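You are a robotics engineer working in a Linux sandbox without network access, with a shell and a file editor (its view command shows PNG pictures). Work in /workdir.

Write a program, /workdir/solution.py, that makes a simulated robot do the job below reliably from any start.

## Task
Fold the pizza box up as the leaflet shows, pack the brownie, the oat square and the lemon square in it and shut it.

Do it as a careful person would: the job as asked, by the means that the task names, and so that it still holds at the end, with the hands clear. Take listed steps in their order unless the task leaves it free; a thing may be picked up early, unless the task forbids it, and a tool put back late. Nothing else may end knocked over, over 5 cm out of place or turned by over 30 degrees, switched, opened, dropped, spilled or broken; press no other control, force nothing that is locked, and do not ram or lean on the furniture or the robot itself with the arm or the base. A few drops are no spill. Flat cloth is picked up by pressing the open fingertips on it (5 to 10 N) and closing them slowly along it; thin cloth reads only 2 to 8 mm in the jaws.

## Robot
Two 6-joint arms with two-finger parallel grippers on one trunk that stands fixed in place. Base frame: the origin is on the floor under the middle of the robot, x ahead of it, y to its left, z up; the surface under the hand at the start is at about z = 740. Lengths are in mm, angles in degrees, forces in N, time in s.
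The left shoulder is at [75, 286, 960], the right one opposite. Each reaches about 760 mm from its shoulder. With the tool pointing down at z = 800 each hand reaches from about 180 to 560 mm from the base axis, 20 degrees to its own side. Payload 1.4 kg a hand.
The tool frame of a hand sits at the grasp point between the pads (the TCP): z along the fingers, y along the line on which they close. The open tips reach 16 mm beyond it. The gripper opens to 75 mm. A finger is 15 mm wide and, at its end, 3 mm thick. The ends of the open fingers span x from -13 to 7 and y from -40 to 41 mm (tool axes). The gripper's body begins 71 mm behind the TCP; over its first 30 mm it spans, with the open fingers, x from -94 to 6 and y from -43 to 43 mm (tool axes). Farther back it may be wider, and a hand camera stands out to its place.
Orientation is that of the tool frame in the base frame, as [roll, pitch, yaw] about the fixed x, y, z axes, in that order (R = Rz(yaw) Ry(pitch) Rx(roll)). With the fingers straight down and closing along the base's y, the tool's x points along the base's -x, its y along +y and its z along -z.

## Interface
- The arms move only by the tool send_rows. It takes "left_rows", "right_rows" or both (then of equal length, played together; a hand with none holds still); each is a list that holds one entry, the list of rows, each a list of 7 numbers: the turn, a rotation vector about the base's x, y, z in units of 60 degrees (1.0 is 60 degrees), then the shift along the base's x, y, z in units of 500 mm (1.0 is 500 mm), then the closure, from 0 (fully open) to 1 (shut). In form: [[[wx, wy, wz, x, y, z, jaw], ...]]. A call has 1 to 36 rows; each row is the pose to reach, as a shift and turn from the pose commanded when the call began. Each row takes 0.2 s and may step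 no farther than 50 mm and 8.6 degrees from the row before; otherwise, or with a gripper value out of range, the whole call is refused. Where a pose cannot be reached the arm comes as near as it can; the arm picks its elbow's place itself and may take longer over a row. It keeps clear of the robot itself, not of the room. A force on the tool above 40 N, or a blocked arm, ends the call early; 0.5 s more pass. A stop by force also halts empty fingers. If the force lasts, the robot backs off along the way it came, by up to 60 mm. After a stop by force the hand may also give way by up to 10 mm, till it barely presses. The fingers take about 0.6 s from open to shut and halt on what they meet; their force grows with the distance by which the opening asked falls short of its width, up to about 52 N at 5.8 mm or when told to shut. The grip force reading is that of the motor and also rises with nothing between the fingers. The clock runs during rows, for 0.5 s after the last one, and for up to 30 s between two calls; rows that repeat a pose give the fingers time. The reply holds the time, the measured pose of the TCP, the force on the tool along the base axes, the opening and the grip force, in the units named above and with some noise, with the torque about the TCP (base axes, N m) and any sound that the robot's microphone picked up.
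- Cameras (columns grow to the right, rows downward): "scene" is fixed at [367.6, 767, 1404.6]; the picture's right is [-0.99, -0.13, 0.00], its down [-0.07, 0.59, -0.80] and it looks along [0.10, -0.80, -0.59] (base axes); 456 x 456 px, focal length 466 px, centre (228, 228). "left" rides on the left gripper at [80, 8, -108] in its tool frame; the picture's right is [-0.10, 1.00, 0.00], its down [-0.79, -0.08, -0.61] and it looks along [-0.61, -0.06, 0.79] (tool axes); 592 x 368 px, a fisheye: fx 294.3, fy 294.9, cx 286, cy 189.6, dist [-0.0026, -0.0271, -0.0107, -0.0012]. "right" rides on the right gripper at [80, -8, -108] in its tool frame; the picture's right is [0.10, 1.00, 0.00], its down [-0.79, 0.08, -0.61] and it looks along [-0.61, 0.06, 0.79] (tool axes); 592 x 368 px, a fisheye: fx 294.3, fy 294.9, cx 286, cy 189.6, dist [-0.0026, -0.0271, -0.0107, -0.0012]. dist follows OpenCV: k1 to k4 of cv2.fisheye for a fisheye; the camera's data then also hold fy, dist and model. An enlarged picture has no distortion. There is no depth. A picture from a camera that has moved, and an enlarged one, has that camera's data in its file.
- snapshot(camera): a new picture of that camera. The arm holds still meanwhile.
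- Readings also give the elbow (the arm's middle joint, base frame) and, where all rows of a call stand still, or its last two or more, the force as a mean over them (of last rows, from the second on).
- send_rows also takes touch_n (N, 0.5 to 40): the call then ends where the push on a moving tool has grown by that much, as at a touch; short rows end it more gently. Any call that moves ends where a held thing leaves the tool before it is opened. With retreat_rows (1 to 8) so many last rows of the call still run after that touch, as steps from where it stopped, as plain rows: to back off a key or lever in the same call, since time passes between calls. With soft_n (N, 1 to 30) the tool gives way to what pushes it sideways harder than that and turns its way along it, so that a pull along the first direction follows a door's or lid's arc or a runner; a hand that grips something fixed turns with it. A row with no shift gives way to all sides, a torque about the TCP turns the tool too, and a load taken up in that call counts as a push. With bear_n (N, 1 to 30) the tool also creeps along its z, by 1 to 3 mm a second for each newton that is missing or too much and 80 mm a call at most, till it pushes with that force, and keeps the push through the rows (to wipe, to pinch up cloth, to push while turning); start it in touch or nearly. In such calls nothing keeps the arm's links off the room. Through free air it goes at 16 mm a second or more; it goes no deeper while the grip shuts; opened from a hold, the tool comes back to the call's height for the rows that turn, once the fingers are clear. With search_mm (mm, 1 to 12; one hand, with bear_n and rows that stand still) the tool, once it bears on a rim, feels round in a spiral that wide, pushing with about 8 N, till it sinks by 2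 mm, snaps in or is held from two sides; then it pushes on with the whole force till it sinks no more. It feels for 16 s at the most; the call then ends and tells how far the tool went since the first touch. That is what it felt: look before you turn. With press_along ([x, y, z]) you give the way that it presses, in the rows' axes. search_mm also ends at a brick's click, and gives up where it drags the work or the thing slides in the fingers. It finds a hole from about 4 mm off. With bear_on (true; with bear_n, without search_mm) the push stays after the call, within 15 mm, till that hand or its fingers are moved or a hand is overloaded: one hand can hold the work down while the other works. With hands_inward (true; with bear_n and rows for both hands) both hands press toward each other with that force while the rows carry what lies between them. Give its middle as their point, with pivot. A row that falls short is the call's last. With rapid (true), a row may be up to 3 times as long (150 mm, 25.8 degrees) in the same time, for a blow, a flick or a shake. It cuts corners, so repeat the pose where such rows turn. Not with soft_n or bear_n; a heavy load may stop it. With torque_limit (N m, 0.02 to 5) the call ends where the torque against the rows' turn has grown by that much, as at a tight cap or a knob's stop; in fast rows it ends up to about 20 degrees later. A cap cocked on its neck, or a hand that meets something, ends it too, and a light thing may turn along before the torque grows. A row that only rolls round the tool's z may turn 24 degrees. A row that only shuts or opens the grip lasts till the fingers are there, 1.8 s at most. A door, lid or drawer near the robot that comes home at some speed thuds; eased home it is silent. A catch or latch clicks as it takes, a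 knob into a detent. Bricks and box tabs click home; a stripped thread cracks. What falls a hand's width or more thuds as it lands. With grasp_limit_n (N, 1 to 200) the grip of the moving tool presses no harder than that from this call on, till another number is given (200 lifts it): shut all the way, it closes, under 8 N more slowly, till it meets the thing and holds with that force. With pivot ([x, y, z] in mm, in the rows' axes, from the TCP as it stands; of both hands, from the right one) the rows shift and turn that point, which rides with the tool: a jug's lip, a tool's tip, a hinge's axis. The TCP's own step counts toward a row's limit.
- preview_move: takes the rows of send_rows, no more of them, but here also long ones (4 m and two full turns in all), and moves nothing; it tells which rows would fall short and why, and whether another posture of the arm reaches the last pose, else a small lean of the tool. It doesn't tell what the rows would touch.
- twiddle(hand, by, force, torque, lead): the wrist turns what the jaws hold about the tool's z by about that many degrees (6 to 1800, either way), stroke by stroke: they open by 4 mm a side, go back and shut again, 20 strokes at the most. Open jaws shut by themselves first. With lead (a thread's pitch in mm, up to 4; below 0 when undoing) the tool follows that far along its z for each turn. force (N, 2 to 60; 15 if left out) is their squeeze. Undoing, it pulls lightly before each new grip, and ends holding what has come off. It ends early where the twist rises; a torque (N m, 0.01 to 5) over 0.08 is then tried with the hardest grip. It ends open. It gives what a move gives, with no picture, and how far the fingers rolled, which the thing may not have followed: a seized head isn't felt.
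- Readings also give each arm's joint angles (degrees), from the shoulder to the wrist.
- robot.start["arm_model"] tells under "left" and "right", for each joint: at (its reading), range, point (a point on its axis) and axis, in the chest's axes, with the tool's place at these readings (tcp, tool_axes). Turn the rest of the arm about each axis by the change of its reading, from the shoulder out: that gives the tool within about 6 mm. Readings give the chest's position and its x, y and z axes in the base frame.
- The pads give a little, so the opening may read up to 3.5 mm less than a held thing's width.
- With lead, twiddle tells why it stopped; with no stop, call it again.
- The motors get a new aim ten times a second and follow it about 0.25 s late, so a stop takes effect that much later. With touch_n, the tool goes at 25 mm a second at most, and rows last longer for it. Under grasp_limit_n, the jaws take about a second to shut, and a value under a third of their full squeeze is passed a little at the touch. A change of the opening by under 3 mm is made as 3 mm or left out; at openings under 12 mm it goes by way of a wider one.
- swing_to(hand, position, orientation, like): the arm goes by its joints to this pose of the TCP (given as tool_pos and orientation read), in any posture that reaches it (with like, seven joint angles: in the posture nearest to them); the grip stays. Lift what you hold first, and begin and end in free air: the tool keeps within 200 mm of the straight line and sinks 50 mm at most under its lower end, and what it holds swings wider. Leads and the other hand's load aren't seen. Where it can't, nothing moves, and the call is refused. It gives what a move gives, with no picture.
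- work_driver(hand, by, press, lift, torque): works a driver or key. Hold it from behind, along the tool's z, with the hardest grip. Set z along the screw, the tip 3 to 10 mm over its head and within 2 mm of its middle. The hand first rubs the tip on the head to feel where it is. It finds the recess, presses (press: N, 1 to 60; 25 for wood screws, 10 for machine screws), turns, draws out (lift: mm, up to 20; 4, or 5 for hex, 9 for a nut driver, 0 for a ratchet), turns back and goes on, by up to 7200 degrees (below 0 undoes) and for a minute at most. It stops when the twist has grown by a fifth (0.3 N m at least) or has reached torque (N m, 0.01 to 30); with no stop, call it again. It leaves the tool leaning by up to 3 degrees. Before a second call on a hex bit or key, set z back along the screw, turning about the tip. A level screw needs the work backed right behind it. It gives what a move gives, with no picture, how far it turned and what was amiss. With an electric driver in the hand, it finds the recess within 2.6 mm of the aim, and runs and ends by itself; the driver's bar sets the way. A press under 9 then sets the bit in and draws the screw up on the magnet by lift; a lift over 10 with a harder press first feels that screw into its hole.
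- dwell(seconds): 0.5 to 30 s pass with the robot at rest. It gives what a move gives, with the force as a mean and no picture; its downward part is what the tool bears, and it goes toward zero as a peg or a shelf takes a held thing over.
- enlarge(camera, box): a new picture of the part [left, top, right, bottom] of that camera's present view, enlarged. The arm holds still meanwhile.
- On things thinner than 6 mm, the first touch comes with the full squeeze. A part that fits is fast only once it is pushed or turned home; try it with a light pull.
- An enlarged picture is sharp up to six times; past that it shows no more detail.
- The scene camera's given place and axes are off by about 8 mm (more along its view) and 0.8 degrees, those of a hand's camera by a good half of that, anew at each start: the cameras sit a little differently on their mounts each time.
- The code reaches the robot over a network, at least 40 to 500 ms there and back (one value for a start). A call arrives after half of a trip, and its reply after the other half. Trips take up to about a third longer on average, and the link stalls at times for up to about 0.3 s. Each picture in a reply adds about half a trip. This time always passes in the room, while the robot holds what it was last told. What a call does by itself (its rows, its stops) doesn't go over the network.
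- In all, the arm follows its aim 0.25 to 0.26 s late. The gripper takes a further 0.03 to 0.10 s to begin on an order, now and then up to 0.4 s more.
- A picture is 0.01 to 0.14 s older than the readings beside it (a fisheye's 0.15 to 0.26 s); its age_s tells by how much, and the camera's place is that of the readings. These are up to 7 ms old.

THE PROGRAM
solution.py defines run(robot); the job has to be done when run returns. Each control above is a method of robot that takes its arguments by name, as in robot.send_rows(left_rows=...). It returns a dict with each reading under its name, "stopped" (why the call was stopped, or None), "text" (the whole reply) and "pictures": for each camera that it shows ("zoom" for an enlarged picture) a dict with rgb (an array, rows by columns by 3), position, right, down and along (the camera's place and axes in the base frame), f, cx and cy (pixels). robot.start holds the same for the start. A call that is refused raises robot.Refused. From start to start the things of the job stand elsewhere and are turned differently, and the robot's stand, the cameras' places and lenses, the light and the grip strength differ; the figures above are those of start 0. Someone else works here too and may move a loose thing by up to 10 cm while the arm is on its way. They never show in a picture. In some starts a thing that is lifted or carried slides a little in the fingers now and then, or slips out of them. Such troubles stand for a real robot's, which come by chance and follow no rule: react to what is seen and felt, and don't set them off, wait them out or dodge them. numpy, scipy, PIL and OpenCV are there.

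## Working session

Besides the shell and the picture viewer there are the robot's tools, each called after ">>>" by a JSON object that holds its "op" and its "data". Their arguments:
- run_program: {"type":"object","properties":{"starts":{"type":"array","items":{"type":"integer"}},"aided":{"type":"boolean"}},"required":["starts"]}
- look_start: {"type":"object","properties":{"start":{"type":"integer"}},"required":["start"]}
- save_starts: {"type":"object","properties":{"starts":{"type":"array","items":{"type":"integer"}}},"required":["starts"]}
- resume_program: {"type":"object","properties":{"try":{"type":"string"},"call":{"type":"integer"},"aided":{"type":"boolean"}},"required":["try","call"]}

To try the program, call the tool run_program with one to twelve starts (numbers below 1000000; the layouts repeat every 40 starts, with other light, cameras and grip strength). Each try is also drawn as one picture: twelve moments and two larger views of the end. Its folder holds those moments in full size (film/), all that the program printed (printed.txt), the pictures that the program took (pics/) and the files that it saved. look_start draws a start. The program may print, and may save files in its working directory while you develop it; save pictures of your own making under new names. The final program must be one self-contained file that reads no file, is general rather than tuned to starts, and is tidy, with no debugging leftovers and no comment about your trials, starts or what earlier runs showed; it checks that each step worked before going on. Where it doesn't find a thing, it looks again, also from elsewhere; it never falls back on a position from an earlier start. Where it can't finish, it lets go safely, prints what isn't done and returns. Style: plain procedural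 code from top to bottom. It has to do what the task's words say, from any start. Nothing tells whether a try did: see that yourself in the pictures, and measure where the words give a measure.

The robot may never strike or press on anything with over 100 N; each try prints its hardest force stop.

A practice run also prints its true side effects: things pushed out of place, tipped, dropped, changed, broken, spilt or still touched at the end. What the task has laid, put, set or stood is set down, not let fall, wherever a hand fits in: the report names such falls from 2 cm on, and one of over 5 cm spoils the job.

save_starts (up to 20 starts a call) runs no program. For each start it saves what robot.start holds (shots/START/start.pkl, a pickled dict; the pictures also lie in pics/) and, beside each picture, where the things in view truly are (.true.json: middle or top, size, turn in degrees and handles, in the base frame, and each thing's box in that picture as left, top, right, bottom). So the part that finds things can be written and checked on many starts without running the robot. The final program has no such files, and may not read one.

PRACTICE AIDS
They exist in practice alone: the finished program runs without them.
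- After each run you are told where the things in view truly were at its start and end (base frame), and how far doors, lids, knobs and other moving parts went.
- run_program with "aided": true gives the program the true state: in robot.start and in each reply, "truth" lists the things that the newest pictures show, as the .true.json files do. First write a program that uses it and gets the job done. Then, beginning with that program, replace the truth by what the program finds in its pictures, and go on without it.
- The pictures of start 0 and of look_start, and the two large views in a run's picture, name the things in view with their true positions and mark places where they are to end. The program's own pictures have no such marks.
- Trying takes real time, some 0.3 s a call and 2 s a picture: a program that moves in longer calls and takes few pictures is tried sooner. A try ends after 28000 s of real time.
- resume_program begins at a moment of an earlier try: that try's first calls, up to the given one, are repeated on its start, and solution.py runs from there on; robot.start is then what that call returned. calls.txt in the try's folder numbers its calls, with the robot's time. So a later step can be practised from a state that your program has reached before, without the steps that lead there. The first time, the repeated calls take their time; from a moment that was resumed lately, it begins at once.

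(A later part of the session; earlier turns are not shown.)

```bash
cd /workdir; cat dev/k1.py dev/k2.py dev/k3.py dev/k4.py
```

```text
import numpy as np, pickle, time, cv2
from scipy.spatial.transform import Rotation as Rot
np.set_printoptions(precision=1,suppress=True,linewidth=160)
def rot(w):
    return cv2.Rodrigues(np.asarray(w,float))[0]
def rvec(R): return Rot.from_matrix(R).as_rotvec()
def rx(a): return rot([np.radians(a),0,0])
def ry(a): return rot([0,np.radians(a),0])
def rz(a): return rot([0,0,np.radians(a)])
DOWN=np.diag([-1.,1,-1])
JI=[0,1,3,4,5,6]
Q0=np.radians([0,0,90,0,90,0])
QLO=np.radians([-148,-88,2,-88,2,-118]);QHI=np.radians([173,118,175,88,178,118])
def geom(h):
    s=1 if h=='left' else -1
    P=np.array([[60,300*s,919.1],[80,300*s,960],[80,300*s,1224],[325,300*s,1284],[399,300*s,1284],[434.3,300*s,1284]],float)
    A=np.array([[0,0,-s],[0,1,0],[0,1,0],[0,1,0],[0,0,s],[-s,0,0]],float)
    return P,A,np.array([565.3,300*s,1240]),np.array([[0,0,1],[0,1,0],[-1,0,0.]])
G={h:geom(h) for h in('left','right')}
def fk(h,q,full=False):
    P,A,t,T=G[h];R=np.eye(3);o=np.zeros(3);ps=[];ax=[]
    for i in range(6):
        p=R@P[i]+o;ps.append(p);ax.append(R@A[i])
        R=R@rot(A[i]*(q[i]-Q0[i]));o=p-R@P[i]
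    if full: return R@t+o,R@T,np.array(ps),np.array(ax)
    return R@t+o,R@T
def ik(h,p,R,q=None,n=40):
    if q is None:
        s=1 if h=='left' else -1
        a=-s*np.arctan2(p[1]-300*s,p[0]-60);q=np.array([a,.5,1.6,1.,1.57,0])
    q=q.copy()
    for _ in range(n):
        t,T,ps,ax=fk(h,q,True)
        e=np.r_[p-t,200*cv2.Rodrigues(R@T.T)[0].ravel()]
        if np.linalg.norm(e)<.05: break
        J=np.vstack([np.cross(ax,t-ps).T,200*ax.T])
        d=np.linalg.solve(J.T@J+25*np.eye(6),J.T@e); d*=min(1,.5/np.abs(d).max())
        q=np.clip(q+d,QLO,QHI)
    return q,np.linalg.norm(e)
def margin(q): return np.degrees(np.minimum(q-QLO,QHI-q)).min()
HANDS=('left','right');RESUME=None
S={};LOG=[];OUT=[]
FRIC=np.radians([.3,.85,.55,.3,.45,.45])
def say(*a): OUT.append(' '.join(str(x) for x in a))
def save():
    pickle.dump(LOG,open('log.pkl','wb'));open('out.txt','w').write('\n'.join(OUT)+'\n')
    pickle.dump({k:v for k,v in S.items() if k!='robot'},open('state.pkl','wb'))
def grav(h,q):
    t,T,ps,ax=fk(h,q,True)
    pts=[(1,1.24,(ps[1]+ps[2])/2),(2,.85,(ps[2]+ps[3])/2),(3,.46,(ps[3]+ps[4])/2),(4,.35,ps[5]),(5,.7,t+T@[-40,0,-85])]
    return np.array([sum(ax[j]@np.cross((c-ps[j])/1000,[0,0,-9.81*m]) for l,m,c in pts if l>=j) for j in range(6)])
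def dq(h,q):
    x=S['cal'][h];tau=grav(h,q)
    return np.radians(x[0]+x[1]*tau+x[2]*np.tanh(tau/.05))
def readq(r,h):
    return ik(h,np.array(r[h+'_tool_pos']),Rot.from_euler('xyz',r[h+'_orientation'],degrees=True).as_matrix(),np.radians(r[h+'_joint angles'])[JI])[0]
def true(h):
    q=readq(S['last'],h);return fk(h,q+dq(h,q))
def init(robot):
    S['robot']=robot;S['last']=robot.start
    for h in HANDS:
        q=readq(robot.start,h)
        S[h]=dict(q=q,j=float(np.clip(1-robot.start[h+'_gripper_width']/75,0,1)),goal=true(h),qg=q,ff=np.zeros(6))
def keep(r,tag):
    if 'left_tool_pos' in r: S['last']=r
    LOG.append((tag,r,{h:dict(S[h]) for h in HANDS}));return r
KP=np.array([80,80,80,10,10,10.])
def W(p,R,off=(0,0,0),j=None,F=(0,0,0),n=None):
    """tool point off at p (box frame), R in robot-like axes of the box"""
    return dict(p=B(*p),R=S['BR']@rz(90)@R,off=np.array(off,float),j=j,F=S['BR']@np.array(F,float),n=n)
def WB(p,R,j=None): return dict(p=np.array(p,float),R=R,off=np.zeros(3),j=j,F=np.zeros(3),n=None)
def path(h,way,step,astep):
    p,R=S[h]['goal'];j=S[h]['j'];F=S[h].get('F',np.zeros(3));out=[]
    for w in way:
        off=w['off'];c=p+R@off;j1=j if w['j'] is None else w['j']
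        v=rvec(w['R']@R.T);dist=max(np.linalg.norm(w['p']-c),np.linalg.norm(w['p']-w['R']@off-p))
        n=w['n'] or max(1,int(np.ceil(max(dist/step,np.degrees(np.linalg.norm(v))/astep,np.linalg.norm(w['F']-F)/3.5))))
        for k in range(1,n+1):
            t=k/n;R1=rot(v*t)@R;c1=c+(w['p']-c)*t
            out.append((c1-R1@off,R1,j1,c1,F+(w['F']-F)*t))
        p,R,j,_,F=out[-1]
    return out
def play(rows,**kw):
    # rows: hand -> list of (q,jaw)
    n=max(len(v) for v in rows.values())
    for a in range(0,n,36):
        arg={}
        for h,v in rows.items():
            p0,R0=fk(h,S[h]['q']);rr=[]
            for k in range(a,min(n,a+36)):
                q,j=v[min(k,len(v)-1)];p,R=fk(h,q)
                rr.append([*(np.degrees(rvec(R@R0.T))/60),*((p-p0)/500),j])
            arg[h+'_rows']=[rr];S[h]['q']=q;S[h]['j']=j
        r=keep(S['robot'].send_rows(**arg,**kw),'move')
        if r['stopped']: say('!!',r['stopped'])
        lines=[l for l in r['text'].split('\n') if not l.startswith(('left_','right_','chest','time','left joints','right joints'))]
        if lines: say('!!!',lines)
        if 'out of reach' in r['text'] or r['stopped']: raise RuntimeError('fell short')
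    return r
def go(left=None,right=None,step=30,astep=6.5,hold=0,ff=1,**kw):
    rows={}
    for h,way in(('left',left),('right',right)):
        if way is None: continue
        if isinstance(way,dict): way=[way]
        rows[h]=[];s=S[h]
        for p,R,j,c,F in path(h,way,step,astep):
            q,e=ik(h,p,R,s['qg']+dq(h,s['qg']))
            if e>2: raise RuntimeError(f'UNREACHABLE {h} {p} {e:.1f} {np.degrees(q)}')
            _,_,ps,ax=fk(h,q,True);push=np.cross(ax,c-ps)@F/1000/KP
            q=q-dq(h,q);s['F']=F;s['off']=R.T@(c-p)
            s['ff']=np.clip(s['ff']+3*(q-s['qg']),-FRIC,FRIC)*ff
            s['qg']=q;s['goal']=(p,R);rows[h].append((np.clip(q+s['ff']+push,QLO+.02,QHI-.02),j))
        rows[h]+=rows[h][-1:]*hold
    return play(rows,**kw)
def snap(c): return keep(S['robot'].snapshot(camera=c),'snap')
def zoom(c,box): return keep(S['robot'].enlarge(camera=c,box=[int(b) for b in box]),'zoom')
def zoom_at(P,mm):
    cam=S['scene'];d=np.array(P)-cam['position'];z=d@cam['along']
    u=np.array([cam['cx']+cam['f']*(d@cam['right'])/z,cam['cy']+cam['f']*(d@cam['down'])/z]);r=cam['f']*mm/2/z
    u=np.clip(u,r,456-r)
    return zoom('scene',[u[0]-r,u[1]-r,u[0]+r,u[1]+r])
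def truth():
    T=S.setdefault('T',{});T.update({t['name'].replace('pizza box ',''):t for t in LOG[-1][1]['truth']});return T
def angles():
    T=truth();b=T.get('pizza box',{})
    return f"{b.get('centre')} {b.get('yaw')} t{b.get('tilt')} "+' '.join(''.join(w[0] for w in n.split())+f"={t['now']:.0f}" for n,t in sorted(T.items()) if 'now' in t and abs(t['now'])>.5)
def force(h):
    q=readq(S['last'],h);p,R,ps,ax=fk(h,q,True);c=p+R@S[h].get('off',np.zeros(3))
    w=1/np.array([.4,1.3,.8,.1,.08,.08])
    return np.linalg.lstsq(np.cross(ax,c-ps)/1000*w[:,None],KP*(S[h]['q']-q)*w,rcond=None)[0]
def rep(tag,*hs):
    t=''
    for h in hs:
        p,R=true(h);g,GR=S[h]['goal'];off=S[h].get('off',np.zeros(3))
        t+=f" {h[0]} {toB(g+GR@off)} e{S['BR'].T@(p+R@off-g-GR@off)} F{S['BR'].T@force(h)} w{S['last'][h+'_gripper_width']:.0f}"
    say(len(LOG),tag,' '.join(t.split()),'|',angles())
def toB(p): return S['BR'].T@(p-S['Bp'])
def B(x,y,z): return S['Bp']+S['BR']@[x,y,z]
def setbox():
    b=truth()['pizza box'] if LOG else [t for t in S['robot'].start['truth'] if t['name']=='pizza box'][0]
    S['Bp']=np.array([*b['centre'][:2],740.]);S['BR']=rz(b['yaw'])
CAL34={'left':np.array([[-0.03,0.05,-0.2,-0.85,0.97,-0.78],[0,-0.02,0.24,-0.05,-0.45,0],[0,0.01,-0.02,0.13,0.03,0.06]]),
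 'right':np.array([[-0.91,0.57,-0.25,-0.35,-0.75,-1.6],[0,0.01,0.19,-0.15,-0.11,0.03],[0,0.06,-0.03,0.54,0.04,0.83]])}
def pose(tip,R,off,j): return (np.array(tip)-R@off,R,j)

def run(robot):
    S['cal']=CAL34
    if RESUME:
        L=pickle.load(open(f'/workdir/runs/{RESUME[0]}/log.pkl','rb'))[:RESUME[1]]
        S.update(pickle.load(open(f'/workdir/runs/{RESUME[0]}/state.pkl','rb')));S['robot']=robot;S['T']={}
        for t,r,st in L:
            LOG.append((t,{k:v for k,v in r.items() if k!='pictures'},st));truth()
            if 'left_tool_pos' in r: S['last']=r
        S.update({h:dict(st[h]) for h in HANDS});setbox()
    else:
        init(robot);setbox();S['scene']=robot.start['pictures']['scene']
    try: main()
    except Exception as e:
        import traceback;say(traceback.format_exc()[-200:])
    finally: save()

def can(h,poses):
    p0,R0=fk(h,S[h]['q'])
    rr=[[*(np.degrees(rvec(R@R0.T))/60),*((p-p0)/500),S[h]['j']] for p,R in poses]
    return S['robot'].preview_move(**{h+'_rows':[rr]})['text']
def flapframe(o,u):
    u=np.array([*u,0.]);return np.array([*o,1.5]),u,np.cross([0,0,1.],u)
def FP(fr,a,z,phi,w,j,P,side=1,pitch=0,at=1,n=None,Fu=0):
    """fingertip `at` (1 anchor, -1 outer) at (a,z) in flap frame; side=+1: anchor is tool +y finger"""
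    o,u,t=fr;zt=np.array([0,0,-1.]);y=u*side;R=np.array([np.cross(y,zt),y,zt]).T
    R=rot(t*np.radians(phi))@R@ry(pitch)
    return dict(p=B(*(o+a*u+[0,0,z])),R=S['BR']@R,off=np.array([-4*np.sign(pitch),at*side*(w/2+1),14.]),j=j,F=S['BR']@(np.array([0,0,-P])+Fu*u),n=n)
def width(h): return S['last'][h+'_gripper_width']
def J(w): return float(np.clip(1-w/75,0,1))
def fold3(h,fr,L,side,pitch=0,name=None,pic=None):
    K=dict(side=side,pitch=pitch);a=9;P=19;p0=-5.5;w0=L+18
    go(**{h:[FP(fr,a,60,p0,w0,J(w0),0,**K),FP(fr,a,12,p0,w0,J(w0),0,**K)]})
    go(**{h:[FP(fr,a,1.5,p0,w0,None,0,n=2,**K),FP(fr,a,1.5,p0,w0,None,P,**K)]});rep('press',h)
    for k in range(6):
        th=truth()[name]['now'];wg=L*np.cos(np.radians(th))
        go(**{h:FP(fr,a,1.5,p0,wg+3,1,P,**K)},hold=5,grasp_limit_n=9 if th<36 else 16);rep('squeeze',h)
        w=width(h)
        if w<L*.6 or th>50: break
        top=30 if th<4 else 48
        go(**{h:FP(fr,a,1.5,top,w,1,P,**K)},astep=5);rep('tilt',h)
        go(**{h:[FP(fr,a,1.5,top,w0-6,J(w0-6),P,n=2,**K),FP(fr,a,1.5,p0,w0-6,None,P,**K)]});rep('back',h)
    a=4
    go(**{h:FP(fr,a,1.5,5,4,1,P,**K)},hold=2,grasp_limit_n=40);rep('fork',h)
    go(**{h:FP(fr,a,1.5,55,4,1,P,**K)},hold=1);rep('tilt',h)
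    if pic: pic()
    go(**{h:[FP(fr,a,1.5,10,4,1,P,**K),FP(fr,a,1.5,8,40,J(40),P,n=3,**K),FP(fr,a,1.5,8,40,None,0,**K),FP(fr,20,10,8,75,0,0,n=3,**K)]});rep('back',h)
def flat3(h,fr,L,side,pitch=0,pic=None):
    K=dict(side=side,pitch=pitch);a=L+3;r=L-11
    go(**{h:[FP(fr,a,10,8,75,0,0,**K),FP(fr,a,1.5,8,75,0,0,n=2,**K),FP(fr,a,1.5,20,75,0,20,**K)]});rep('press',h)
    for ths in((80,90,100,110,120),(128,136,144),(152,160,168,175)):
        way=[]
        for th in ths:
            c,s=np.cos(np.radians(th)),np.sin(np.radians(th));tip=np.array([-r*c-1.5*s,r*s-1.5*c])
            d=tip-[a,1.5];w=min(75,np.hypot(*d)-1);phi=min(38,np.degrees(np.arctan2(d[1],-d[0])))
            if th>130: w=36;phi=min(38-(th-128),np.degrees(np.arcsin(max(0,d[1]-2)/w)))
            way.append(FP(fr,a,1.5,phi,w,J(w),21,Fu=min(7,(th-80)/5),**K) if th<130 else FP(fr,*tip,phi,w,J(w),23,Fu=7*(175-th)/40,at=-1,**K))
        go(**{h:way},grasp_limit_n=30);rep(f'fold {th} {phi:.0f} {w:.0f}',h)
    if pic: pic()
    go(**{h:[FP(fr,a,1.5,10,36,J(36),15,**K),FP(fr,a,1.5,25,70,J(70),15,n=4,**K),FP(fr,a,1.5,25,70,None,0,**K),FP(fr,a,60,20,70,None,0,**K)]});rep('off',h)
TOOL=np.array([[0,0,1],[0,1,0],[-1,0,0.]])
def aik(h,p,R):
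    s=1 if h=='left' else -1
    c=p+R@np.array([-44,0,-166.3])-[60,300*s,960]
    az=np.arctan2(c[...,1],c[...,0]);ca,sa=np.cos(az)[...,None],np.sin(az)[...,None]
    M=R@TOOL.T;m0=ca*M[...,0,:]+sa*M[...,1,:];m1=ca*M[...,1,:]-sa*M[...,0,:]
    pitch=np.arctan2(-M[...,2,0],m0[...,0]);pitch=(pitch+np.pi/2)%(2*np.pi)-np.pi/2
    r=np.hypot(c[...,0],c[...,1])-20-74*np.cos(pitch);z=c[...,2]+74*np.sin(pitch);d=np.hypot(r,z)
    a2=np.arctan2(r,z)-np.arccos(np.clip((264**2+d*d-252.24**2)/(528*d),-1,1))
    a3=np.arctan2(r-264*np.sin(a2),z-264*np.cos(a2))%(2*np.pi)-np.radians(76.24)
    q=np.stack([-s*az,a2,a3-a2+np.pi/2,pitch-a3,np.pi/2+s*np.arcsin(np.clip(m1[...,0],-1,1)),-s*np.arctan2(-m1[...,2],m1[...,1])],-1)
    return q,np.minimum(np.degrees(np.minimum(q-QLO,QHI-q)).min(-1),(514-d)/2)
```

```bash
cd /workdir; tail -n 40 solution.py | sed -n '/def main/,$p'; cat runs/017_start34/out.txt; ls runs/017_start34 runs/017_start34/pics pics start0/pics; cat dev/flatfit.py dev/vis0.py dev/m.py
```

```text
def main():
    go(left=WB([400,260,880],DOWN,0),right=WB([400,-300,880],DOWN,0))
    rng=np.random.default_rng(1);D=[];N=24
    P0={h:fk(h,S[h]['q']) for h in HANDS}
    def line(h,p,R):
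        p0,R0=P0[h];v=rvec(R@R0.T);t=np.arange(1,N+1)/N
        ps=p0+(p-p0)*t[:,None];Rs=Rot.from_rotvec(v*t[:,None]).as_matrix()@R0
        return ps,Rs,aik(h,ps,Rs)[1].min()>1,[[*(np.degrees(v*k)/60),*((p-p0)*k/500),0] for k in t]
    def ori(m):
        a=rng.uniform(0,360);return rz(a)@rx(m*rng.uniform()**.7)@rz(-a)@rz(rng.uniform(-150,150))@DOWN
    t0=time.time()
    while len(D)<350:
        ps,Rs,ok,rows=line('left',np.array([rng.uniform(90,280),rng.uniform(-60,400),rng.uniform(745,860)]),ori(65))
        if ok: D.append((ps,Rs,None,None,S['robot'].preview_move(left_rows=[rows])['text']))
    while len(D)<900:
        c=np.array([rng.uniform(300,500),rng.uniform(-50,220),rng.uniform(745,820)])
        a=line('left',c+rng.normal(0,[60,40,25]),ori(55));b=line('right',c+rng.normal(0,[60,40,25]),ori(55))
        if a[2] and b[2]: D.append((a[0],a[1],b[0],b[1],S['robot'].preview_move(left_rows=[a[3]],right_rows=[b[3]])['text']))
    pickle.dump(D,open('prev.pkl','wb'));say(time.time()-t0)
4 press l [-67.5 0. 3. ] e[-3.6 -3. -0.7] F[ 0.5 0.4 -16.2] w62 | [347.0, 99.0, 741.0] -90.0 t0 
5 squeeze l [-67.5 0. 3. ] e[-10.4 -3.1 -2.6] F[ 2.4 -0.4 -18.7] w49 | [347.0, 101.0, 741.0] -90.0 t0 
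6 tilt l [-67.5 0. 3. ] e[-4.8 -3. -2.3] F[ 1.3 0.2 -16. ] w46 | [347.0, 101.0, 741.0] -90.0 t0 ls=36
7 back l [-67.5 0. 3. ] e[-12.9 -2.5 -2.3] F[ 1.7 0.2 -15.4] w57 | [347.0, 101.0, 741.0] -90.0 t0 ls=13
8 squeeze l [-67.5 0. 3. ] e[-11.7 -2.7 -2.1] F[ 2.3 -0.1 -17.3] w46 | [347.0, 103.0, 741.0] -90.0 t0 ls=13
9 tilt l [-67.5 0. 3. ] e[-5.8 -3.2 -3.5] F[ 3.3 0.7 -14.1] w42 | [347.0, 102.0, 741.0] -90.0 t0 ls=66
10 back l [-67.5 0. 3. ] e[-15.2 -2.4 -1.9] F[ 2.3 0. -16.9] w57 | [347.0, 102.0, 742.0] -90.0 t0 ls=27
11 squeeze l [-67.5 0. 3. ] e[-12.5 -2.7 -2.2] F[ 2.3 -0.3 -17.6] w40 | [347.0, 103.0, 741.0] -90.0 t0 ls=27
12 tilt l [-67.5 0. 3. ] e[-5.8 -2.6 -2.8] F[ 2.8 0.4 -15.3] w37 | [347.0, 103.0, 741.0] -90.0 t0 ls=82
13 back l [-67.5 0. 3. ] e[-15. -2.1 -2.3] F[ 2.1 0.1 -15.6] w57 | [347.0, 103.0, 741.0] -90.0 t0 ls=39
14 squeeze l [-67.5 0. 3. ] e[-9.9 -2.3 -1.9] F[ 1.9 -0.3 -17.6] w30 | [348.0, 103.0, 741.0] -90.0 t0 ls=47
15 tilt l [-67.5 0. 3. ] e[-1.9 -2.7 -7.3] F[ 4.2 2.2 -11.5] w18 | [348.0, 103.0, 741.0] -89.0 t0 ls=113
16 back l [-67.5 0. 3. ] e[-13.7 -2. -2.4] F[ 1.9 0.1 -15.7] w57 | [347.0, 102.0, 741.0] -90.0 t0 ls=58
17 squeeze l [-67.5 0. 3. ] e[-13.9 -2.2 -2.2] F[ 2.7 -0.6 -18.9] w31 | [347.0, 102.0, 741.0] -90.0 t0 ls=58
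18 tilt l [-67.5 0. 3. ] e[ 8.9 -0.1 -8.3] F[ 2. 2.8 -12.2] w14 | [351.0, 93.0, 741.0] -88.0 t0 ls=114
19 back l [-67.5 0. 3. ] e[-5.1 -0. -1.8] F[ 0. 0.8 -11.4] w57 | [350.0, 93.0, 741.0] -89.0 t0 ls=62
20 squeeze l [-67.5 0. 3. ] e[-4.8 -0.7 -2.2] F[ 1.2 -0.4 -18. ] w21 | [349.0, 97.0, 741.0] -90.0 t0 ls=62
21 fork l [-72.5 0. 3. ] e[ 0.4 -0.2 -2.3] F[ -0.2 -0.3 -18.2] w2 | [350.0, 97.0, 741.0] -89.0 t0 ls=93
22 tilt l [-72.5 0. 3. ] e[18.6 2.3 -3.8] F[ 0.8 3.9 -13.6] w4 | [355.0, 83.0, 741.0] -87.0 t0 ls=132
24 back l [-56.5 0. 11.5] e[ 1.7 -1.6 -0.3] F[-1. 0.6 3.2] w75 | [352.0, 81.0, 741.0] -89.0 t0 ls=69
25 press l [-31.1 -0. 3. ] e[ 3.4 -3.2 -1.7] F[ -0.5 0.1 -20. ] w74 | [352.0, 81.0, 741.0] -89.0 t0 ls=70
26 fold 120 46 41 l [-31.1 -0. 3. ] e[ 5.6 -3.1 -3.5] F[ 7.1 1. -19.9] w39 | [353.0, 81.0, 741.0] -89.0 t0 ls=124
UNREACHABLE left [351.4 114.5 766.4] 6.5 [ 42.4  72.3  55.7  88.  122.6  54.6]
UNREACHABLE left [351.5 111.7 763.9] 20.9 [ 42.8  74.7  52.   88.  123.   55.7]
UNREACHABLE left [351.5 110.  762. ] 25.6 [ 43.   75.8  50.4  88.  123.   56. ]
!! stopped in row 3 (left hand): the force on the tool passed its limit at 43 N (the readings are from after the stop); the commanded pose is now the measured one
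!!! ['stops so far: 1, the hardest at 43 N', 'stopped in row 3 (left hand): the force on the tool passed its limit at 43 N (the readings are from after the stop); the commanded pose is now the measured one']
.4,sx,pic=pic)
    ~~~~~^^^^^^^^^^^^^^^^^^^^^^^^^^^
  File "solution.py", line 192, in flat3
    go(**{h:way},grasp_limit_n=30);rep(f'fold {th} {phi:.0f} {w:.0f}',h)
    ~~^^^^^^^^^^^^^^^^^^^^^^^^^^^^
  File "solution.py", line 114, in go
    return play(rows,**kw)
  File "solution.py", line 98, in play
    if 'out of reach' in r['text'] or r['stopped']: raise RuntimeError('fell short')
                                                    ^^^^^^^^^^^^^^^^^^^^^^^^^^^^^^^^
RuntimeError: fell short

pics:

runs/017_start34:
calls.txt
film
film.png
log.pkl
out.txt
pics
printed.txt
solution.py
state.pkl

runs/017_start34/pics:
000_left.json
000_left.png
000_right.json
000_right.png
000_scene.json
000_scene.png
002_left.json
002_left.png
030_zoom.json
030_zoom.png

start0/pics:
000_left.json
000_left.png
000_right.json
000_right.png
000_scene.json
000_scene.png
import sys; sys.path.insert(0,'/workdir/dev')
from k1 import *
from vis0 import project
from scipy.ndimage import map_coordinates
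from scipy.optimize import least_squares
from PIL import Image
HALF=[(0,318.5),(54.8,318.5),(66.4,280.4),(71.9,280.4),(72,273),(109.7,258.1),(109.8,176.7),(102.6,162.3),(94.8,150),(86.9,141.1),(79,135.9),(72,134.2),(72,128.4),(75.5,128.4),(75.5,80),(78.7,80),(78.7,131.9),(110.5,131.9),(120,112.4),(120,78.25),(121.9,78.25),(121.9,-78.25),(119.9,-78.25),(119.8,-117.2),(109.6,-136.9),(78.6,-136.9),(78.6,-80),(76.3,-80),(76.3,-128.2),(72.4,-128.2),(69.6,-178.4),(58.5,-178.4),(56.8,-181.7),(25.4,-181.7),(24,-178.4),(0,-178.4)]
SLOT=[(23.1,-72.1),(23.1,-76.6),(59.5,-76.6),(59.5,-72.1),(23.1,-72.1)]
def samples(step=5):
    P=[];N=[];I=[]
    k=0
    for poly in(HALF,SLOT):
        for a,b in zip(poly[:-1],poly[1:]):
            a=np.array(a);b=np.array(b);L=np.linalg.norm(b-a);k+=1
            if L<8: continue
            n=np.array([-(b-a)[1],(b-a)[0]])/L
            m=max(1,int((L-4)/step))
            for t in (np.arange(m)+.5)/m:
                p=a+(b-a)*(2+t*(L-4))/L
                for s in(1,-1): P.append([p[0]*s,p[1],0]);N.append([n[0]*s,n[1],0]);I.append(k)
    return np.array(P),np.array(N),np.array(I)
P0,N0,I0=samples()
def camof(c,p,R): return {**c,'position':p,'right':R[:,0],'down':R[:,1],'along':R[:,2]}
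def camR(c): 
    U,_,V=np.linalg.svd(np.array([c['right'],c['down'],c['along']]).T);return U@V
def fit(c,Bp,BR,show=None):
    img=np.log(cv2.GaussianBlur(c['rgb'].astype('f4'),(0,0),.7)+12)
    chro=img[...,0]-img[...,1]; red=img[...,0]
    dark=cv2.dilate((cv2.erode(((chro<.07)&(chro>-.05)&(c['rgb'].max(2)<125)).astype('u1'),np.ones((5,5)))),np.ones((13,13)))
    P=P0@BR.T+Bp;N=N0@BR.T
    p=c['position'].copy();R=camR(c)
    for rng,sc in((26,6),(20,4),(12,2),(6,1),(3,.5),(2,.3),(2,.3)):
        cc=camof(c,p,R);u=project(cc,P)-.5;T=np.cross(N,[0,0,1]);t=project(cc,P+T*.1)-.5-u;n=np.stack([t[:,1],-t[:,0]],1);n/=np.linalg.norm(n,axis=1)[:,None]
        n*=np.sign(((project(cc,P+N*.1)-.5-u)*n).sum(1))[:,None]
        s=np.arange(-rng-1,rng+1.01,.25);U=u[:,None]+n[:,None]*s[None,:,None]
        f=red if rng<5 else chro*2.5
        v=map_coordinates(f,[U[...,1],U[...,0]],order=1,mode='nearest')
        if rng<5: v=np.exp(v);v/=v[:,:8].mean(1,keepdims=True)
        g=v[:,:-8]-v[:,8:];k=g.argmax(1);gm=g.max(1);d=s[4:-4][k]
        kk=np.clip(k,1,g.shape[1]-2);a,b,e=[g[np.arange(len(k)),kk+j] for j in(-1,0,1)];d=d+np.clip(.25*.5*(a-e)/(a-2*b+e-1e-9),-.2,.2)
        m=u+n*d[:,None];mi=np.round(m).astype(int)
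        ok=(gm>.15)&(k>0)&(k<g.shape[1]-1)&(m[:,0]>3)&(m[:,0]<588)&(m[:,1]>3)&(m[:,1]<364)&(np.hypot(u[:,0]-286,u[:,1]-190)<285)&((P-p)@R[:,2]>20)
        ok[ok]&=dark[mi[ok,1],mi[ok,0]]==0
        if rng>5: ok&=~np.isin(I0,[14,16,26,28,36,38])
        p0=c['position'];R0=camR(c)
        def res(x):
            return np.r_[((project(camof(c,p0+x[:3],rot(x[3:]/200)@R0),P[ok])-.5-m[ok])*n[ok]).sum(1),x*.05]
        x=least_squares(res,np.r_[p-p0,200*rvec(R@R0.T)],loss='cauchy',f_scale=sc);r=x.fun[:-6]
        p=p0+x.x[:3];R=rot(x.x[3:]/200)@R0
    if show:
        im=cv2.resize(c['rgb'],None,fx=2,fy=2)
        for a,o in zip(project(camof(c,p,R),P),ok): cv2.circle(im,(int(a[0]*2),int(a[1]*2)),1,(0,0,255) if o else (255,0,0),-1)
        Image.fromarray(im).save(show)
    return p,R,ok,r,m,n
if __name__=='__main__':
    out=[]
    for run in sys.argv[1:]:
        L=pickle.load(open(f'/workdir/runs/{run}/log.pkl','rb'))
        for i,(t,r,S) in enumerate(L):
            if t!='snap': last=r; continue
            h=list(r['pictures'])[0];c=r['pictures'][h]
            b=[t for t in r['truth'] if t['name']=='pizza box'][0]
            Bp=np.array([*b['centre'][:2],743]);BR=rz(b['yaw'])
            p,R,ok,res,m,n=fit(c,Bp,BR)
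            if i%8==1: print(run,h,i,p-c['position'],np.degrees(rvec(R@camR(c).T)),ok.sum(),round(np.median(abs(res)),2))
            out.append(dict(run=run,h=h,c=c,p=p,R=R,ok=ok,res=res,m=m,n=n,last=last,Bp=Bp,BR=BR,cmd=S[h]))
    pickle.dump(out,open('/workdir/tmp/flat.pkl','wb'))
    print(np.sort([round(np.median(abs(o['res'])),2) for o in out])[-12:]*100)
import numpy as np, cv2, pickle
from scipy.spatial.transform import Rotation as Rot
from PIL import Image
def project(cam,P):
    d=(np.asarray(P,float)-cam['position'])@np.array([cam['right'],cam['down'],cam['along']]).T
    if cam.get('model')=='fisheye':
        r=np.hypot(d[...,0],d[...,1])+1e-9; t=np.arctan2(r,d[...,2]); k=cam['dist']
        s=t*(1+k[0]*t**2+k[1]*t**4+k[2]*t**6+k[3]*t**8)/r
        return np.stack([cam['cx']+cam['f']*d[...,0]*s,cam['cy']+cam['fy']*d[...,1]*s],-1)
    return np.stack([cam['cx']+cam['f']*d[...,0]/d[...,2],cam['cy']+cam.get('fy',cam['f'])*d[...,1]/d[...,2]],-1)
def rect(cam,c,yaw,xs,ys,z=743,off=0.5):
    a=np.radians(yaw);X,Y=np.meshgrid(xs,ys)
    P=np.stack([c[0]+X*np.cos(a)-Y*np.sin(a),c[1]+X*np.sin(a)+Y*np.cos(a),0*X+z],-1)
    u=(project(cam,P)-off).astype('f4')
    return cv2.remap(cam['rgb'],u[...,0],u[...,1],cv2.INTER_CUBIC)
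#!/usr/bin/env python3
# usage: m.py out cols scale files...
import sys,numpy as np,os
from PIL import Image, ImageDraw
out,cols,scale=sys.argv[1],int(sys.argv[2]),float(sys.argv[3]); fs=sys.argv[4:]
ims=[Image.open(f).convert('RGB') for f in fs]
ims=[i.resize((int(i.width*scale),int(i.height*scale)),Image.LANCZOS) for i in ims]
w=max(i.width for i in ims);h=max(i.height for i in ims)
M=Image.new('RGB',(w*cols,h*((len(ims)+cols-1)//cols)))
for k,im in enumerate(ims):
    ImageDraw.Draw(im).text((3,3),os.path.basename(fs[k])[:-4],fill=(255,255,0))
    M.paste(im,(w*(k%cols),h*(k//cols)))
M.save(out)
```

View /workdir/start0/pics/000_scene.png

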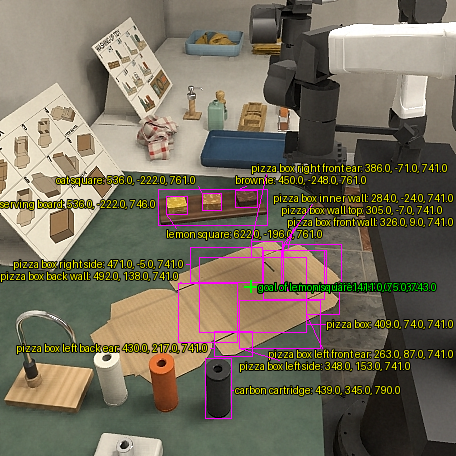

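```bash
cd /workdir; ls runs/003_start5/pics runs/004_start5/pics runs/005_start1/pics runs/017_start34/film tmp; cat runs/017_start34/printed.txt | head -30; cat tmp/t5.py tmp/cal.py
```

```text
runs/003_start5/pics:
000_left.json
000_left.png
000_right.json
000_right.png
000_scene.json
000_scene.png
001_zoom.json
001_zoom.png
002_zoom.json
002_zoom.png
003_zoom.json
003_zoom.png
004_zoom.json
004_zoom.png
005_zoom.json
005_zoom.png
006_zoom.json
006_zoom.png
007_zoom.json
007_zoom.png

runs/004_start5/pics:
000_left.json
000_left.png
000_right.json
000_right.png
000_scene.json
000_scene.png
003_left.json
003_left.png
004_zoom.json
004_zoom.png
006_left.json
006_left.png
007_zoom.json
007_zoom.png
010_left.json
010_left.png
011_zoom.json
011_zoom.png
013_left.json
013_left.png
014_zoom.json
014_zoom.png
016_left.json
016_left.png
017_zoom.json
017_zoom.png
020_left.json
020_left.png
021_zoom.json
021_zoom.png
023_left.json
023_left.png
024_zoom.json
024_zoom.png
027_left.json
027_left.png
028_zoom.json
028_zoom.png
030_left.json
030_left.png
031_zoom.json
031_zoom.png
034_zoom.json
034_zoom.png
035_zoom.json
035_zoom.png
036_left.json
036_left.png
038_zoom.json
038_zoom.png
039_zoom.json
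039_zoom.png
040_left.json
040_left.png
043_zoom.json
043_zoom.png
044_zoom.json
044_zoom.png
045_left.json
045_left.png
047_zoom.json
047_zoom.png
048_zoom.json
048_zoom.png
049_left.json
049_left.png

runs/005_start1/pics:
000_left.json
000_left.png
000_right.json
000_right.png
000_scene.json
000_scene.png
002_zoom.json
002_zoom.png
003_zoom.json
003_zoom.png
004_zoom.json
004_zoom.png
005_zoom.json
005_zoom.png
006_zoom.json
006_zoom.png
007_zoom.json
007_zoom.png
008_zoom.json
008_zoom.png
009_zoom.json
009_zoom.png
010_zoom.json
010_zoom.png
011_zoom.json
011_zoom.png
014_zoom.json
014_zoom.png
015_zoom.json
015_zoom.png
017_zoom.json
017_zoom.png
018_zoom.json
018_zoom.png

runs/017_start34/film:
00_0s.png
01_6s.png
02_11s.png
03_18s.png
04_26s.png
05_34s.png
06_34s.png
07_42s.png
08_48s.png
09_56s.png
10_62s.png
11_63s.png

tmp:
a.png
b.png
bd.pkl
cal.py
flat.pkl
lay.pkl
lay.py
montage.py
ortho.png
scene0.png
scene12.png
scene24.png
stiff.py
stiff2.py
t1.py
t2.py
t3.py
t4.py
t5.py
t6.py
exec(open('/workdir/dev/k1.py').read());exec(open('/workdir/dev/k4.py').read())
import re
from scipy.optimize import least_squares
D=pickle.load(open('/workdir/runs/019_start34/prev.pkl','rb'))
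# groups: 0 tip,1 finger,2 finger root,3 heel,4 rail,5 body,6 cam,7 stalk,8 motor,9 link,10 forearm,11 upper
def balls(h,p,R,camo):
    s=1 if h=='left' else -1
    q=aik(h,p,R)[0];_,_,J,A=fk(h,q,True);C=p+R@[-44,0,-166.3]
    L=[]
    for y in(1,-1): L+=[(0,39*y,8,0),(-8,42*y,-15,1),(-15,46*y,-44,2),(-50,47*y,-50,3),(-82,48*y,-56,3),(-20,22*y,-78,4),(-68,22*y,-78,4)]
    L+=[(-44,0,-105,5),(-44,0,-135,5),(-44,0,-166,5),(camo[0],8*s,camo[1],6),(20,4*s,-118,7),(55,6*s,-119,7)]
    L=np.array(L);P=list(p+L[:,:3]@R.T);g=list(L[:,3].astype(int))
    up=A[4]*s;P+=[C+up*35,C+up*65];g+=[8,8]
    P+=[J[3],(J[3]+C)/2+up*30];g+=[9,9]
    f=np.cross(A[3],J[3]-J[2]);e=J[2]+rot(A[3]*np.radians(13.76))@(J[3]-J[2])*0
    d=rot(A[3]*np.radians(13.76))@(J[3]-J[2]);d/=np.linalg.norm(d)
    for t in(50,100,150,200,245): P.append(J[3]-d*t);g.append(10)
    for t in(0,.25,.5,.75,1): P.append(J[1]+(J[2]-J[1])*t);g.append(11)
    return np.array(P),np.array(g)
r0=np.array([7,13,20,15,26,32,20,8,30,38,35,40.])
for camo in((80,-108),(92,-120),(100,-125)):
    X=[];Y=[]
    for ps,Rs,_,_,t in D[:350]:
        m=re.search(r'row (\d+): the arm would meet the robot',t);k=int(m[1])-1 if m else 24
        for i,y in((k-1,1),(k-3,1),(k,-1)):
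            if 0<=i<24: P,g=balls('left',ps[i],Rs[i],camo);X.append(P);Y.append(y)
    X=np.array(X);Y=np.array(Y)
    def cl(x):
        r=x[g];a=X[:,:-5];r=r[:-5]
        d=np.hypot(np.maximum(a[...,0]-x[12],0),np.maximum(np.maximum(a[...,2]-x[13],x[14]-a[...,2]),0))-r
        d2=np.hypot(a[...,0]-60,a[...,1]-300)-x[15]-r
        d3=np.hypot(a[...,0],a[...,1])-x[16]-r
        return np.minimum(np.minimum(d,d2),d3)[:,:27].min(1),np.minimum(np.minimum(d,d2),d3)[:,:27].argmin(1)
    x0=np.r_[r0+12,165,835,700,45,30]
    x=least_squares(lambda x:np.r_[np.logaddexp(0,-Y*cl(x)[0]/2),(x-x0)/30],x0,loss='soft_l1').x
    c,a=cl(x);print(camo,x,'wrong',(Y*c<0).mean().round(3),np.sort(c[Y<0])[-12:],np.sort(c[Y>0])[:6],np.bincount(g[a[Y<0]]))
    X=[];Y=[]
    for ps,Rs,p2,R2,t in D[350:]:
        m=[int(a) for a in re.findall(r'row (\d+): the arm would meet the other',t)];k=min(m)-1 if m else 24
        if 'body' in t: continue
        for i,y in((k-2,1),(k,-1)):
            if 0<=i<24:
                A_,g=balls('left',ps[i],Rs[i],camo);B_,g=balls('right',p2[i],R2[i],camo)
                X.append(np.linalg.norm(A_[:,None]-B_[None],axis=-1));Y.append(y)
    X=np.array(X);Y=np.array(Y)
    cl=lambda x:(X-x[g][:,None]-x[g][None]).reshape(len(X),-1).min(1)
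    x=least_squares(lambda x:np.r_[np.logaddexp(0,-Y*cl(x)/3),(x-r0-8)/20],r0+8,loss='soft_l1').x;c=cl(x)
    print('  arms',x,'wrong',(Y*c<0).mean().round(3),np.sort(c[Y<0])[-15:],np.sort(c[Y>0])[:6])
import sys; sys.path.insert(0,'/workdir/dev')
from flatfit import *
np.set_printoptions(precision=2,suppress=True,linewidth=170)
D=pickle.load(open('/workdir/tmp/flat.pkl','rb'))
def grav(h,q):
    t,T,ps,ax=fk(h,q,True)
    pts=[(1,1.24,(ps[1]+ps[2])/2),(2,.85,(ps[2]+ps[3])/2),(3,.46,(ps[3]+ps[4])/2),(4,.35,ps[5]),(5,.7,t+T@[-40,0,-85])]
    return np.array([sum(ax[j]@np.cross((c-ps[j])/1000,[0,0,-9.81*m]) for l,m,c in pts if l>=j) for j in range(6)])
groups={}
for o in D:
    h=o['h'];l=o['last'];o['q']=np.radians(l[h+'_joint angles'])[JI]
    o['tp']=np.array(l[h+'_tool_pos']);o['tR']=Rot.from_euler('xyz',l[h+'_orientation'],degrees=True).as_matrix()
    p,R=fk(h,o['q']);o['fkerr']=np.r_[o['tp']-p,np.degrees(rvec(o['tR']@R.T))]
    o['cp']=o['tR'].T@(o['c']['position']-o['tp']);o['cR']=o['tR'].T@camR(o['c'])
    o['tau']=grav(h,o['q']);qc,_=ik(h,o['cmd']['p'],o['cmd']['R'],o['q']);o['lag']=np.degrees(qc-o['q'])
    o['q']=ik(h,o['tp'],o['tR'],o['q'])[0]
    groups.setdefault((o['run'],h),[]).append(o)
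print('fk vs reading',np.mean([o['fkerr'] for o in D],0),np.std([o['fkerr'] for o in D],0))
print(D[0]['cp'],D[0]['cR'].T.ravel().round(4).tolist(),D[30]['cp'])
def resid(o,x):
    h=o['h'];dq=np.radians(x[:6]+x[6:12]*o['tau']+x[12:18]*np.tanh(o['lag']/.15)+x[30:36]*np.tanh(o['tau']/.05))
    p,R=fk(h,o['q']+dq);cp=p+R@(o['cp']+x[18:21]);cR=R@rot(np.radians(x[21:24]))@o['cR']
    W=rot(np.radians(x[27:30]));cp=W@(cp-o['Bp'])+o['Bp']+x[24:27];cR=W@cR
    dR=o['R']@cR.T
    tip=p+R@[0,0,16]
    return np.r_[dR@(tip-cp)+o['p']-tip,np.degrees(rvec(dR))]
if __name__=='__main__':
  for name,pri in (('off',[3]*6+[1e-4]*12+[5]*3+[.6]*3+[.4]*3+[.01,.01,.3]+[1e-4]*6),('off+flex',[3]*6+[1]*6+[1e-4]*6+[5]*3+[.6]*3+[.4]*3+[.01,.01,.3]+[1e-4]*6),('all',[3]*6+[1]*12+[5]*3+[.6]*3+[.4]*3+[.01,.01,.3]+[1]*6)):
    print(name)
    for k,g in groups.items():
        f=lambda x:np.r_[np.concatenate([resid(o,x)/[.3,.3,.3,.1,.1,.1] for o in g]),x/pri]
        x=least_squares(f,np.zeros(36),loss='soft_l1').x
        print(k,'rms',np.sqrt(np.mean([resid(o,x)**2 for o in g],0)))
        if name=='all': print('   off',x[:6],'flex',x[6:12],'\n   lash',x[12:18],'glash',x[30:36],'cam',x[18:24])
```

View /workdir/runs/017_start34/film.png

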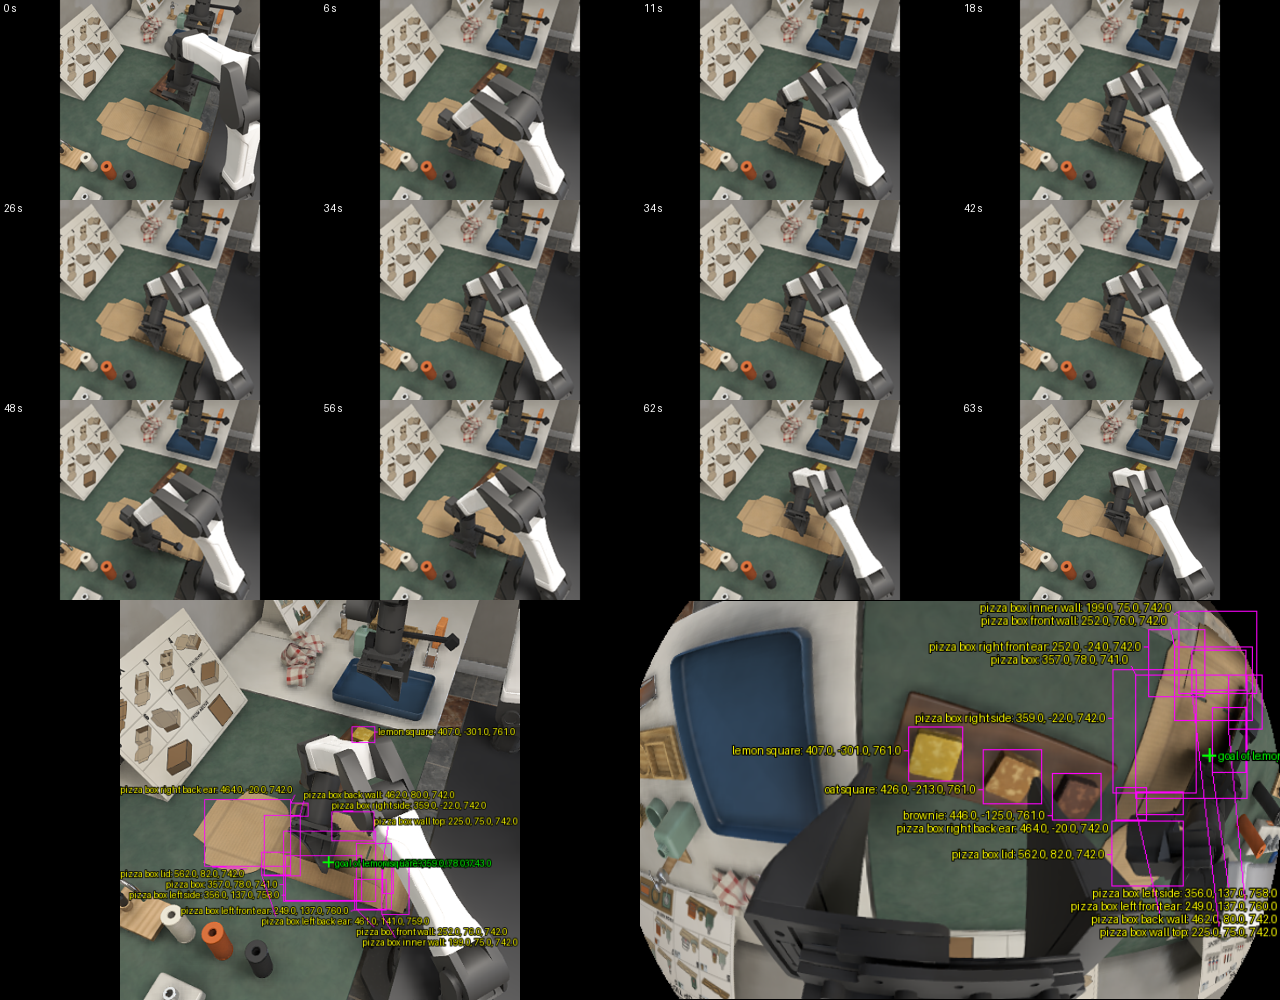

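```bash
cd /workdir; cat tmp/lay.py | head -40; python3 -c "
import pickle,numpy as np
L=pickle.load(open('tmp/lay.pkl','rb'))
print(type(L),len(L)); x=L[0]; print({k:(v.get('centre'),v.get('yaw'),v.get('size')) for k,v in x.items() if 'pizza box ' not in k} if isinstance(x,dict) else x)
"
```

```text
import sys,json,glob; sys.path.insert(0,'/workdir/dev')
from flatfit import *
LAY={}
for s in range(40):
    T={}
    for f in glob.glob(f'/workdir/shots/{s}/pics/*.true.json'):
        d=json.load(open(f))
        for t in (d if isinstance(d,list) else d.get('things',d)): T[t['name']]=t
    LAY[s]=T
pickle.dump(LAY,open('/workdir/tmp/lay.pkl','wb'))
k=.24;Wd,Hd=250,190
M=np.full((Hd*5,Wd*8,3),255,'u1')
for s,T in LAY.items():
    im=np.full((Hd,Wd,3),245,'u1')
    f=lambda p:np.round(np.stack([(500-np.array(p)[...,1])*k,(790-np.array(p)[...,0])*k],-1)).astype('i4')
    b=T['pizza box'];R=rz(b['yaw'])[:2,:2]
    P=np.array(HALF+[(-x,y) for x,y in HALF[::-1]])@R.T+b['centre'][:2]
    cv2.fillPoly(im,[f(P)],(210,170,110))
    cv2.polylines(im,[f(np.array([(-76,-81),(76,-81),(76,81),(-76,81)])@R.T+b['centre'][:2])],True,(0,0,0))
    for n,t in T.items():
        if n.startswith('pizza') or 'centre' not in t or 'size' not in t: continue
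        a,c=t['size'][0]/2,t['size'][1]/2
        cv2.polylines(im,[f(np.array([(-a,-c),(a,-c),(a,c),(-a,c)])@rz(t.get('yaw',0))[:2,:2].T+t['centre'][:2])],True,(200,0,0) if 'cartr' in n else (0,0,200))
    for y in(300,-300): cv2.circle(im,tuple(int(v) for v in f([60,y])),int(490*k),(0,160,0))
    c=[t['centre'][0] for n,t in T.items() if n=='carbon cartridge']
    if c: cv2.line(im,tuple(int(v) for v in f([c[0]-164,600])),tuple(int(v) for v in f([c[0]-164,-600])),(120,120,120))
    cv2.putText(im,str(s),(3,14),0,.5,(0,0,0));cv2.rectangle(im,(0,0),(Wd-1,Hd-1),(0,0,0))
    M[s//8*Hd:s//8*Hd+Hd,s%8*Wd:s%8*Wd+Wd]=im
Image.fromarray(M).save('/workdir/tmp/a.png')
<class 'dict'> 40
{'pizza box': ([409.0, 74.0, 741.0], -52.0, [153.0, 163.0, 3.0]), 'brownie': ([450.0, -248.0, 761.0], -69.0, [48.0, 48.0, 19.0]), 'oat square': ([536.0, -222.0, 761.0], -79.0, [48.0, 48.0, 19.0]), 'lemon square': ([622.0, -196.0, 761.0], -70.0, [48.0, 48.0, 19.0]), 'serving board': ([536.0, -222.0, 746.0], -73.0, [110.0, 270.0, 12.0]), 'carbon cartridge': ([439.0, 345.0, 790.0], -90.0, [38.0, 38.0, 100.0])}
```

```bash
cd /workdir; python3 tmp/lay.py; python3 -c "
import pickle,numpy as np
L=pickle.load(open('tmp/lay.pkl','rb'))
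import collections
print(collections.Counter(k for T in L.values() for k in T if 'pizza box ' not in k))
"
```

```text
Counter({'pizza box': 40, 'brownie': 40, 'oat square': 40, 'lemon square': 40, 'serving board': 20, 'blue tray': 15, 'carbon cartridge': 13, 'sponge rack': 9, 'mineral cartridge': 7, 'soap dispenser': 4, 'tidy base': 2})
```

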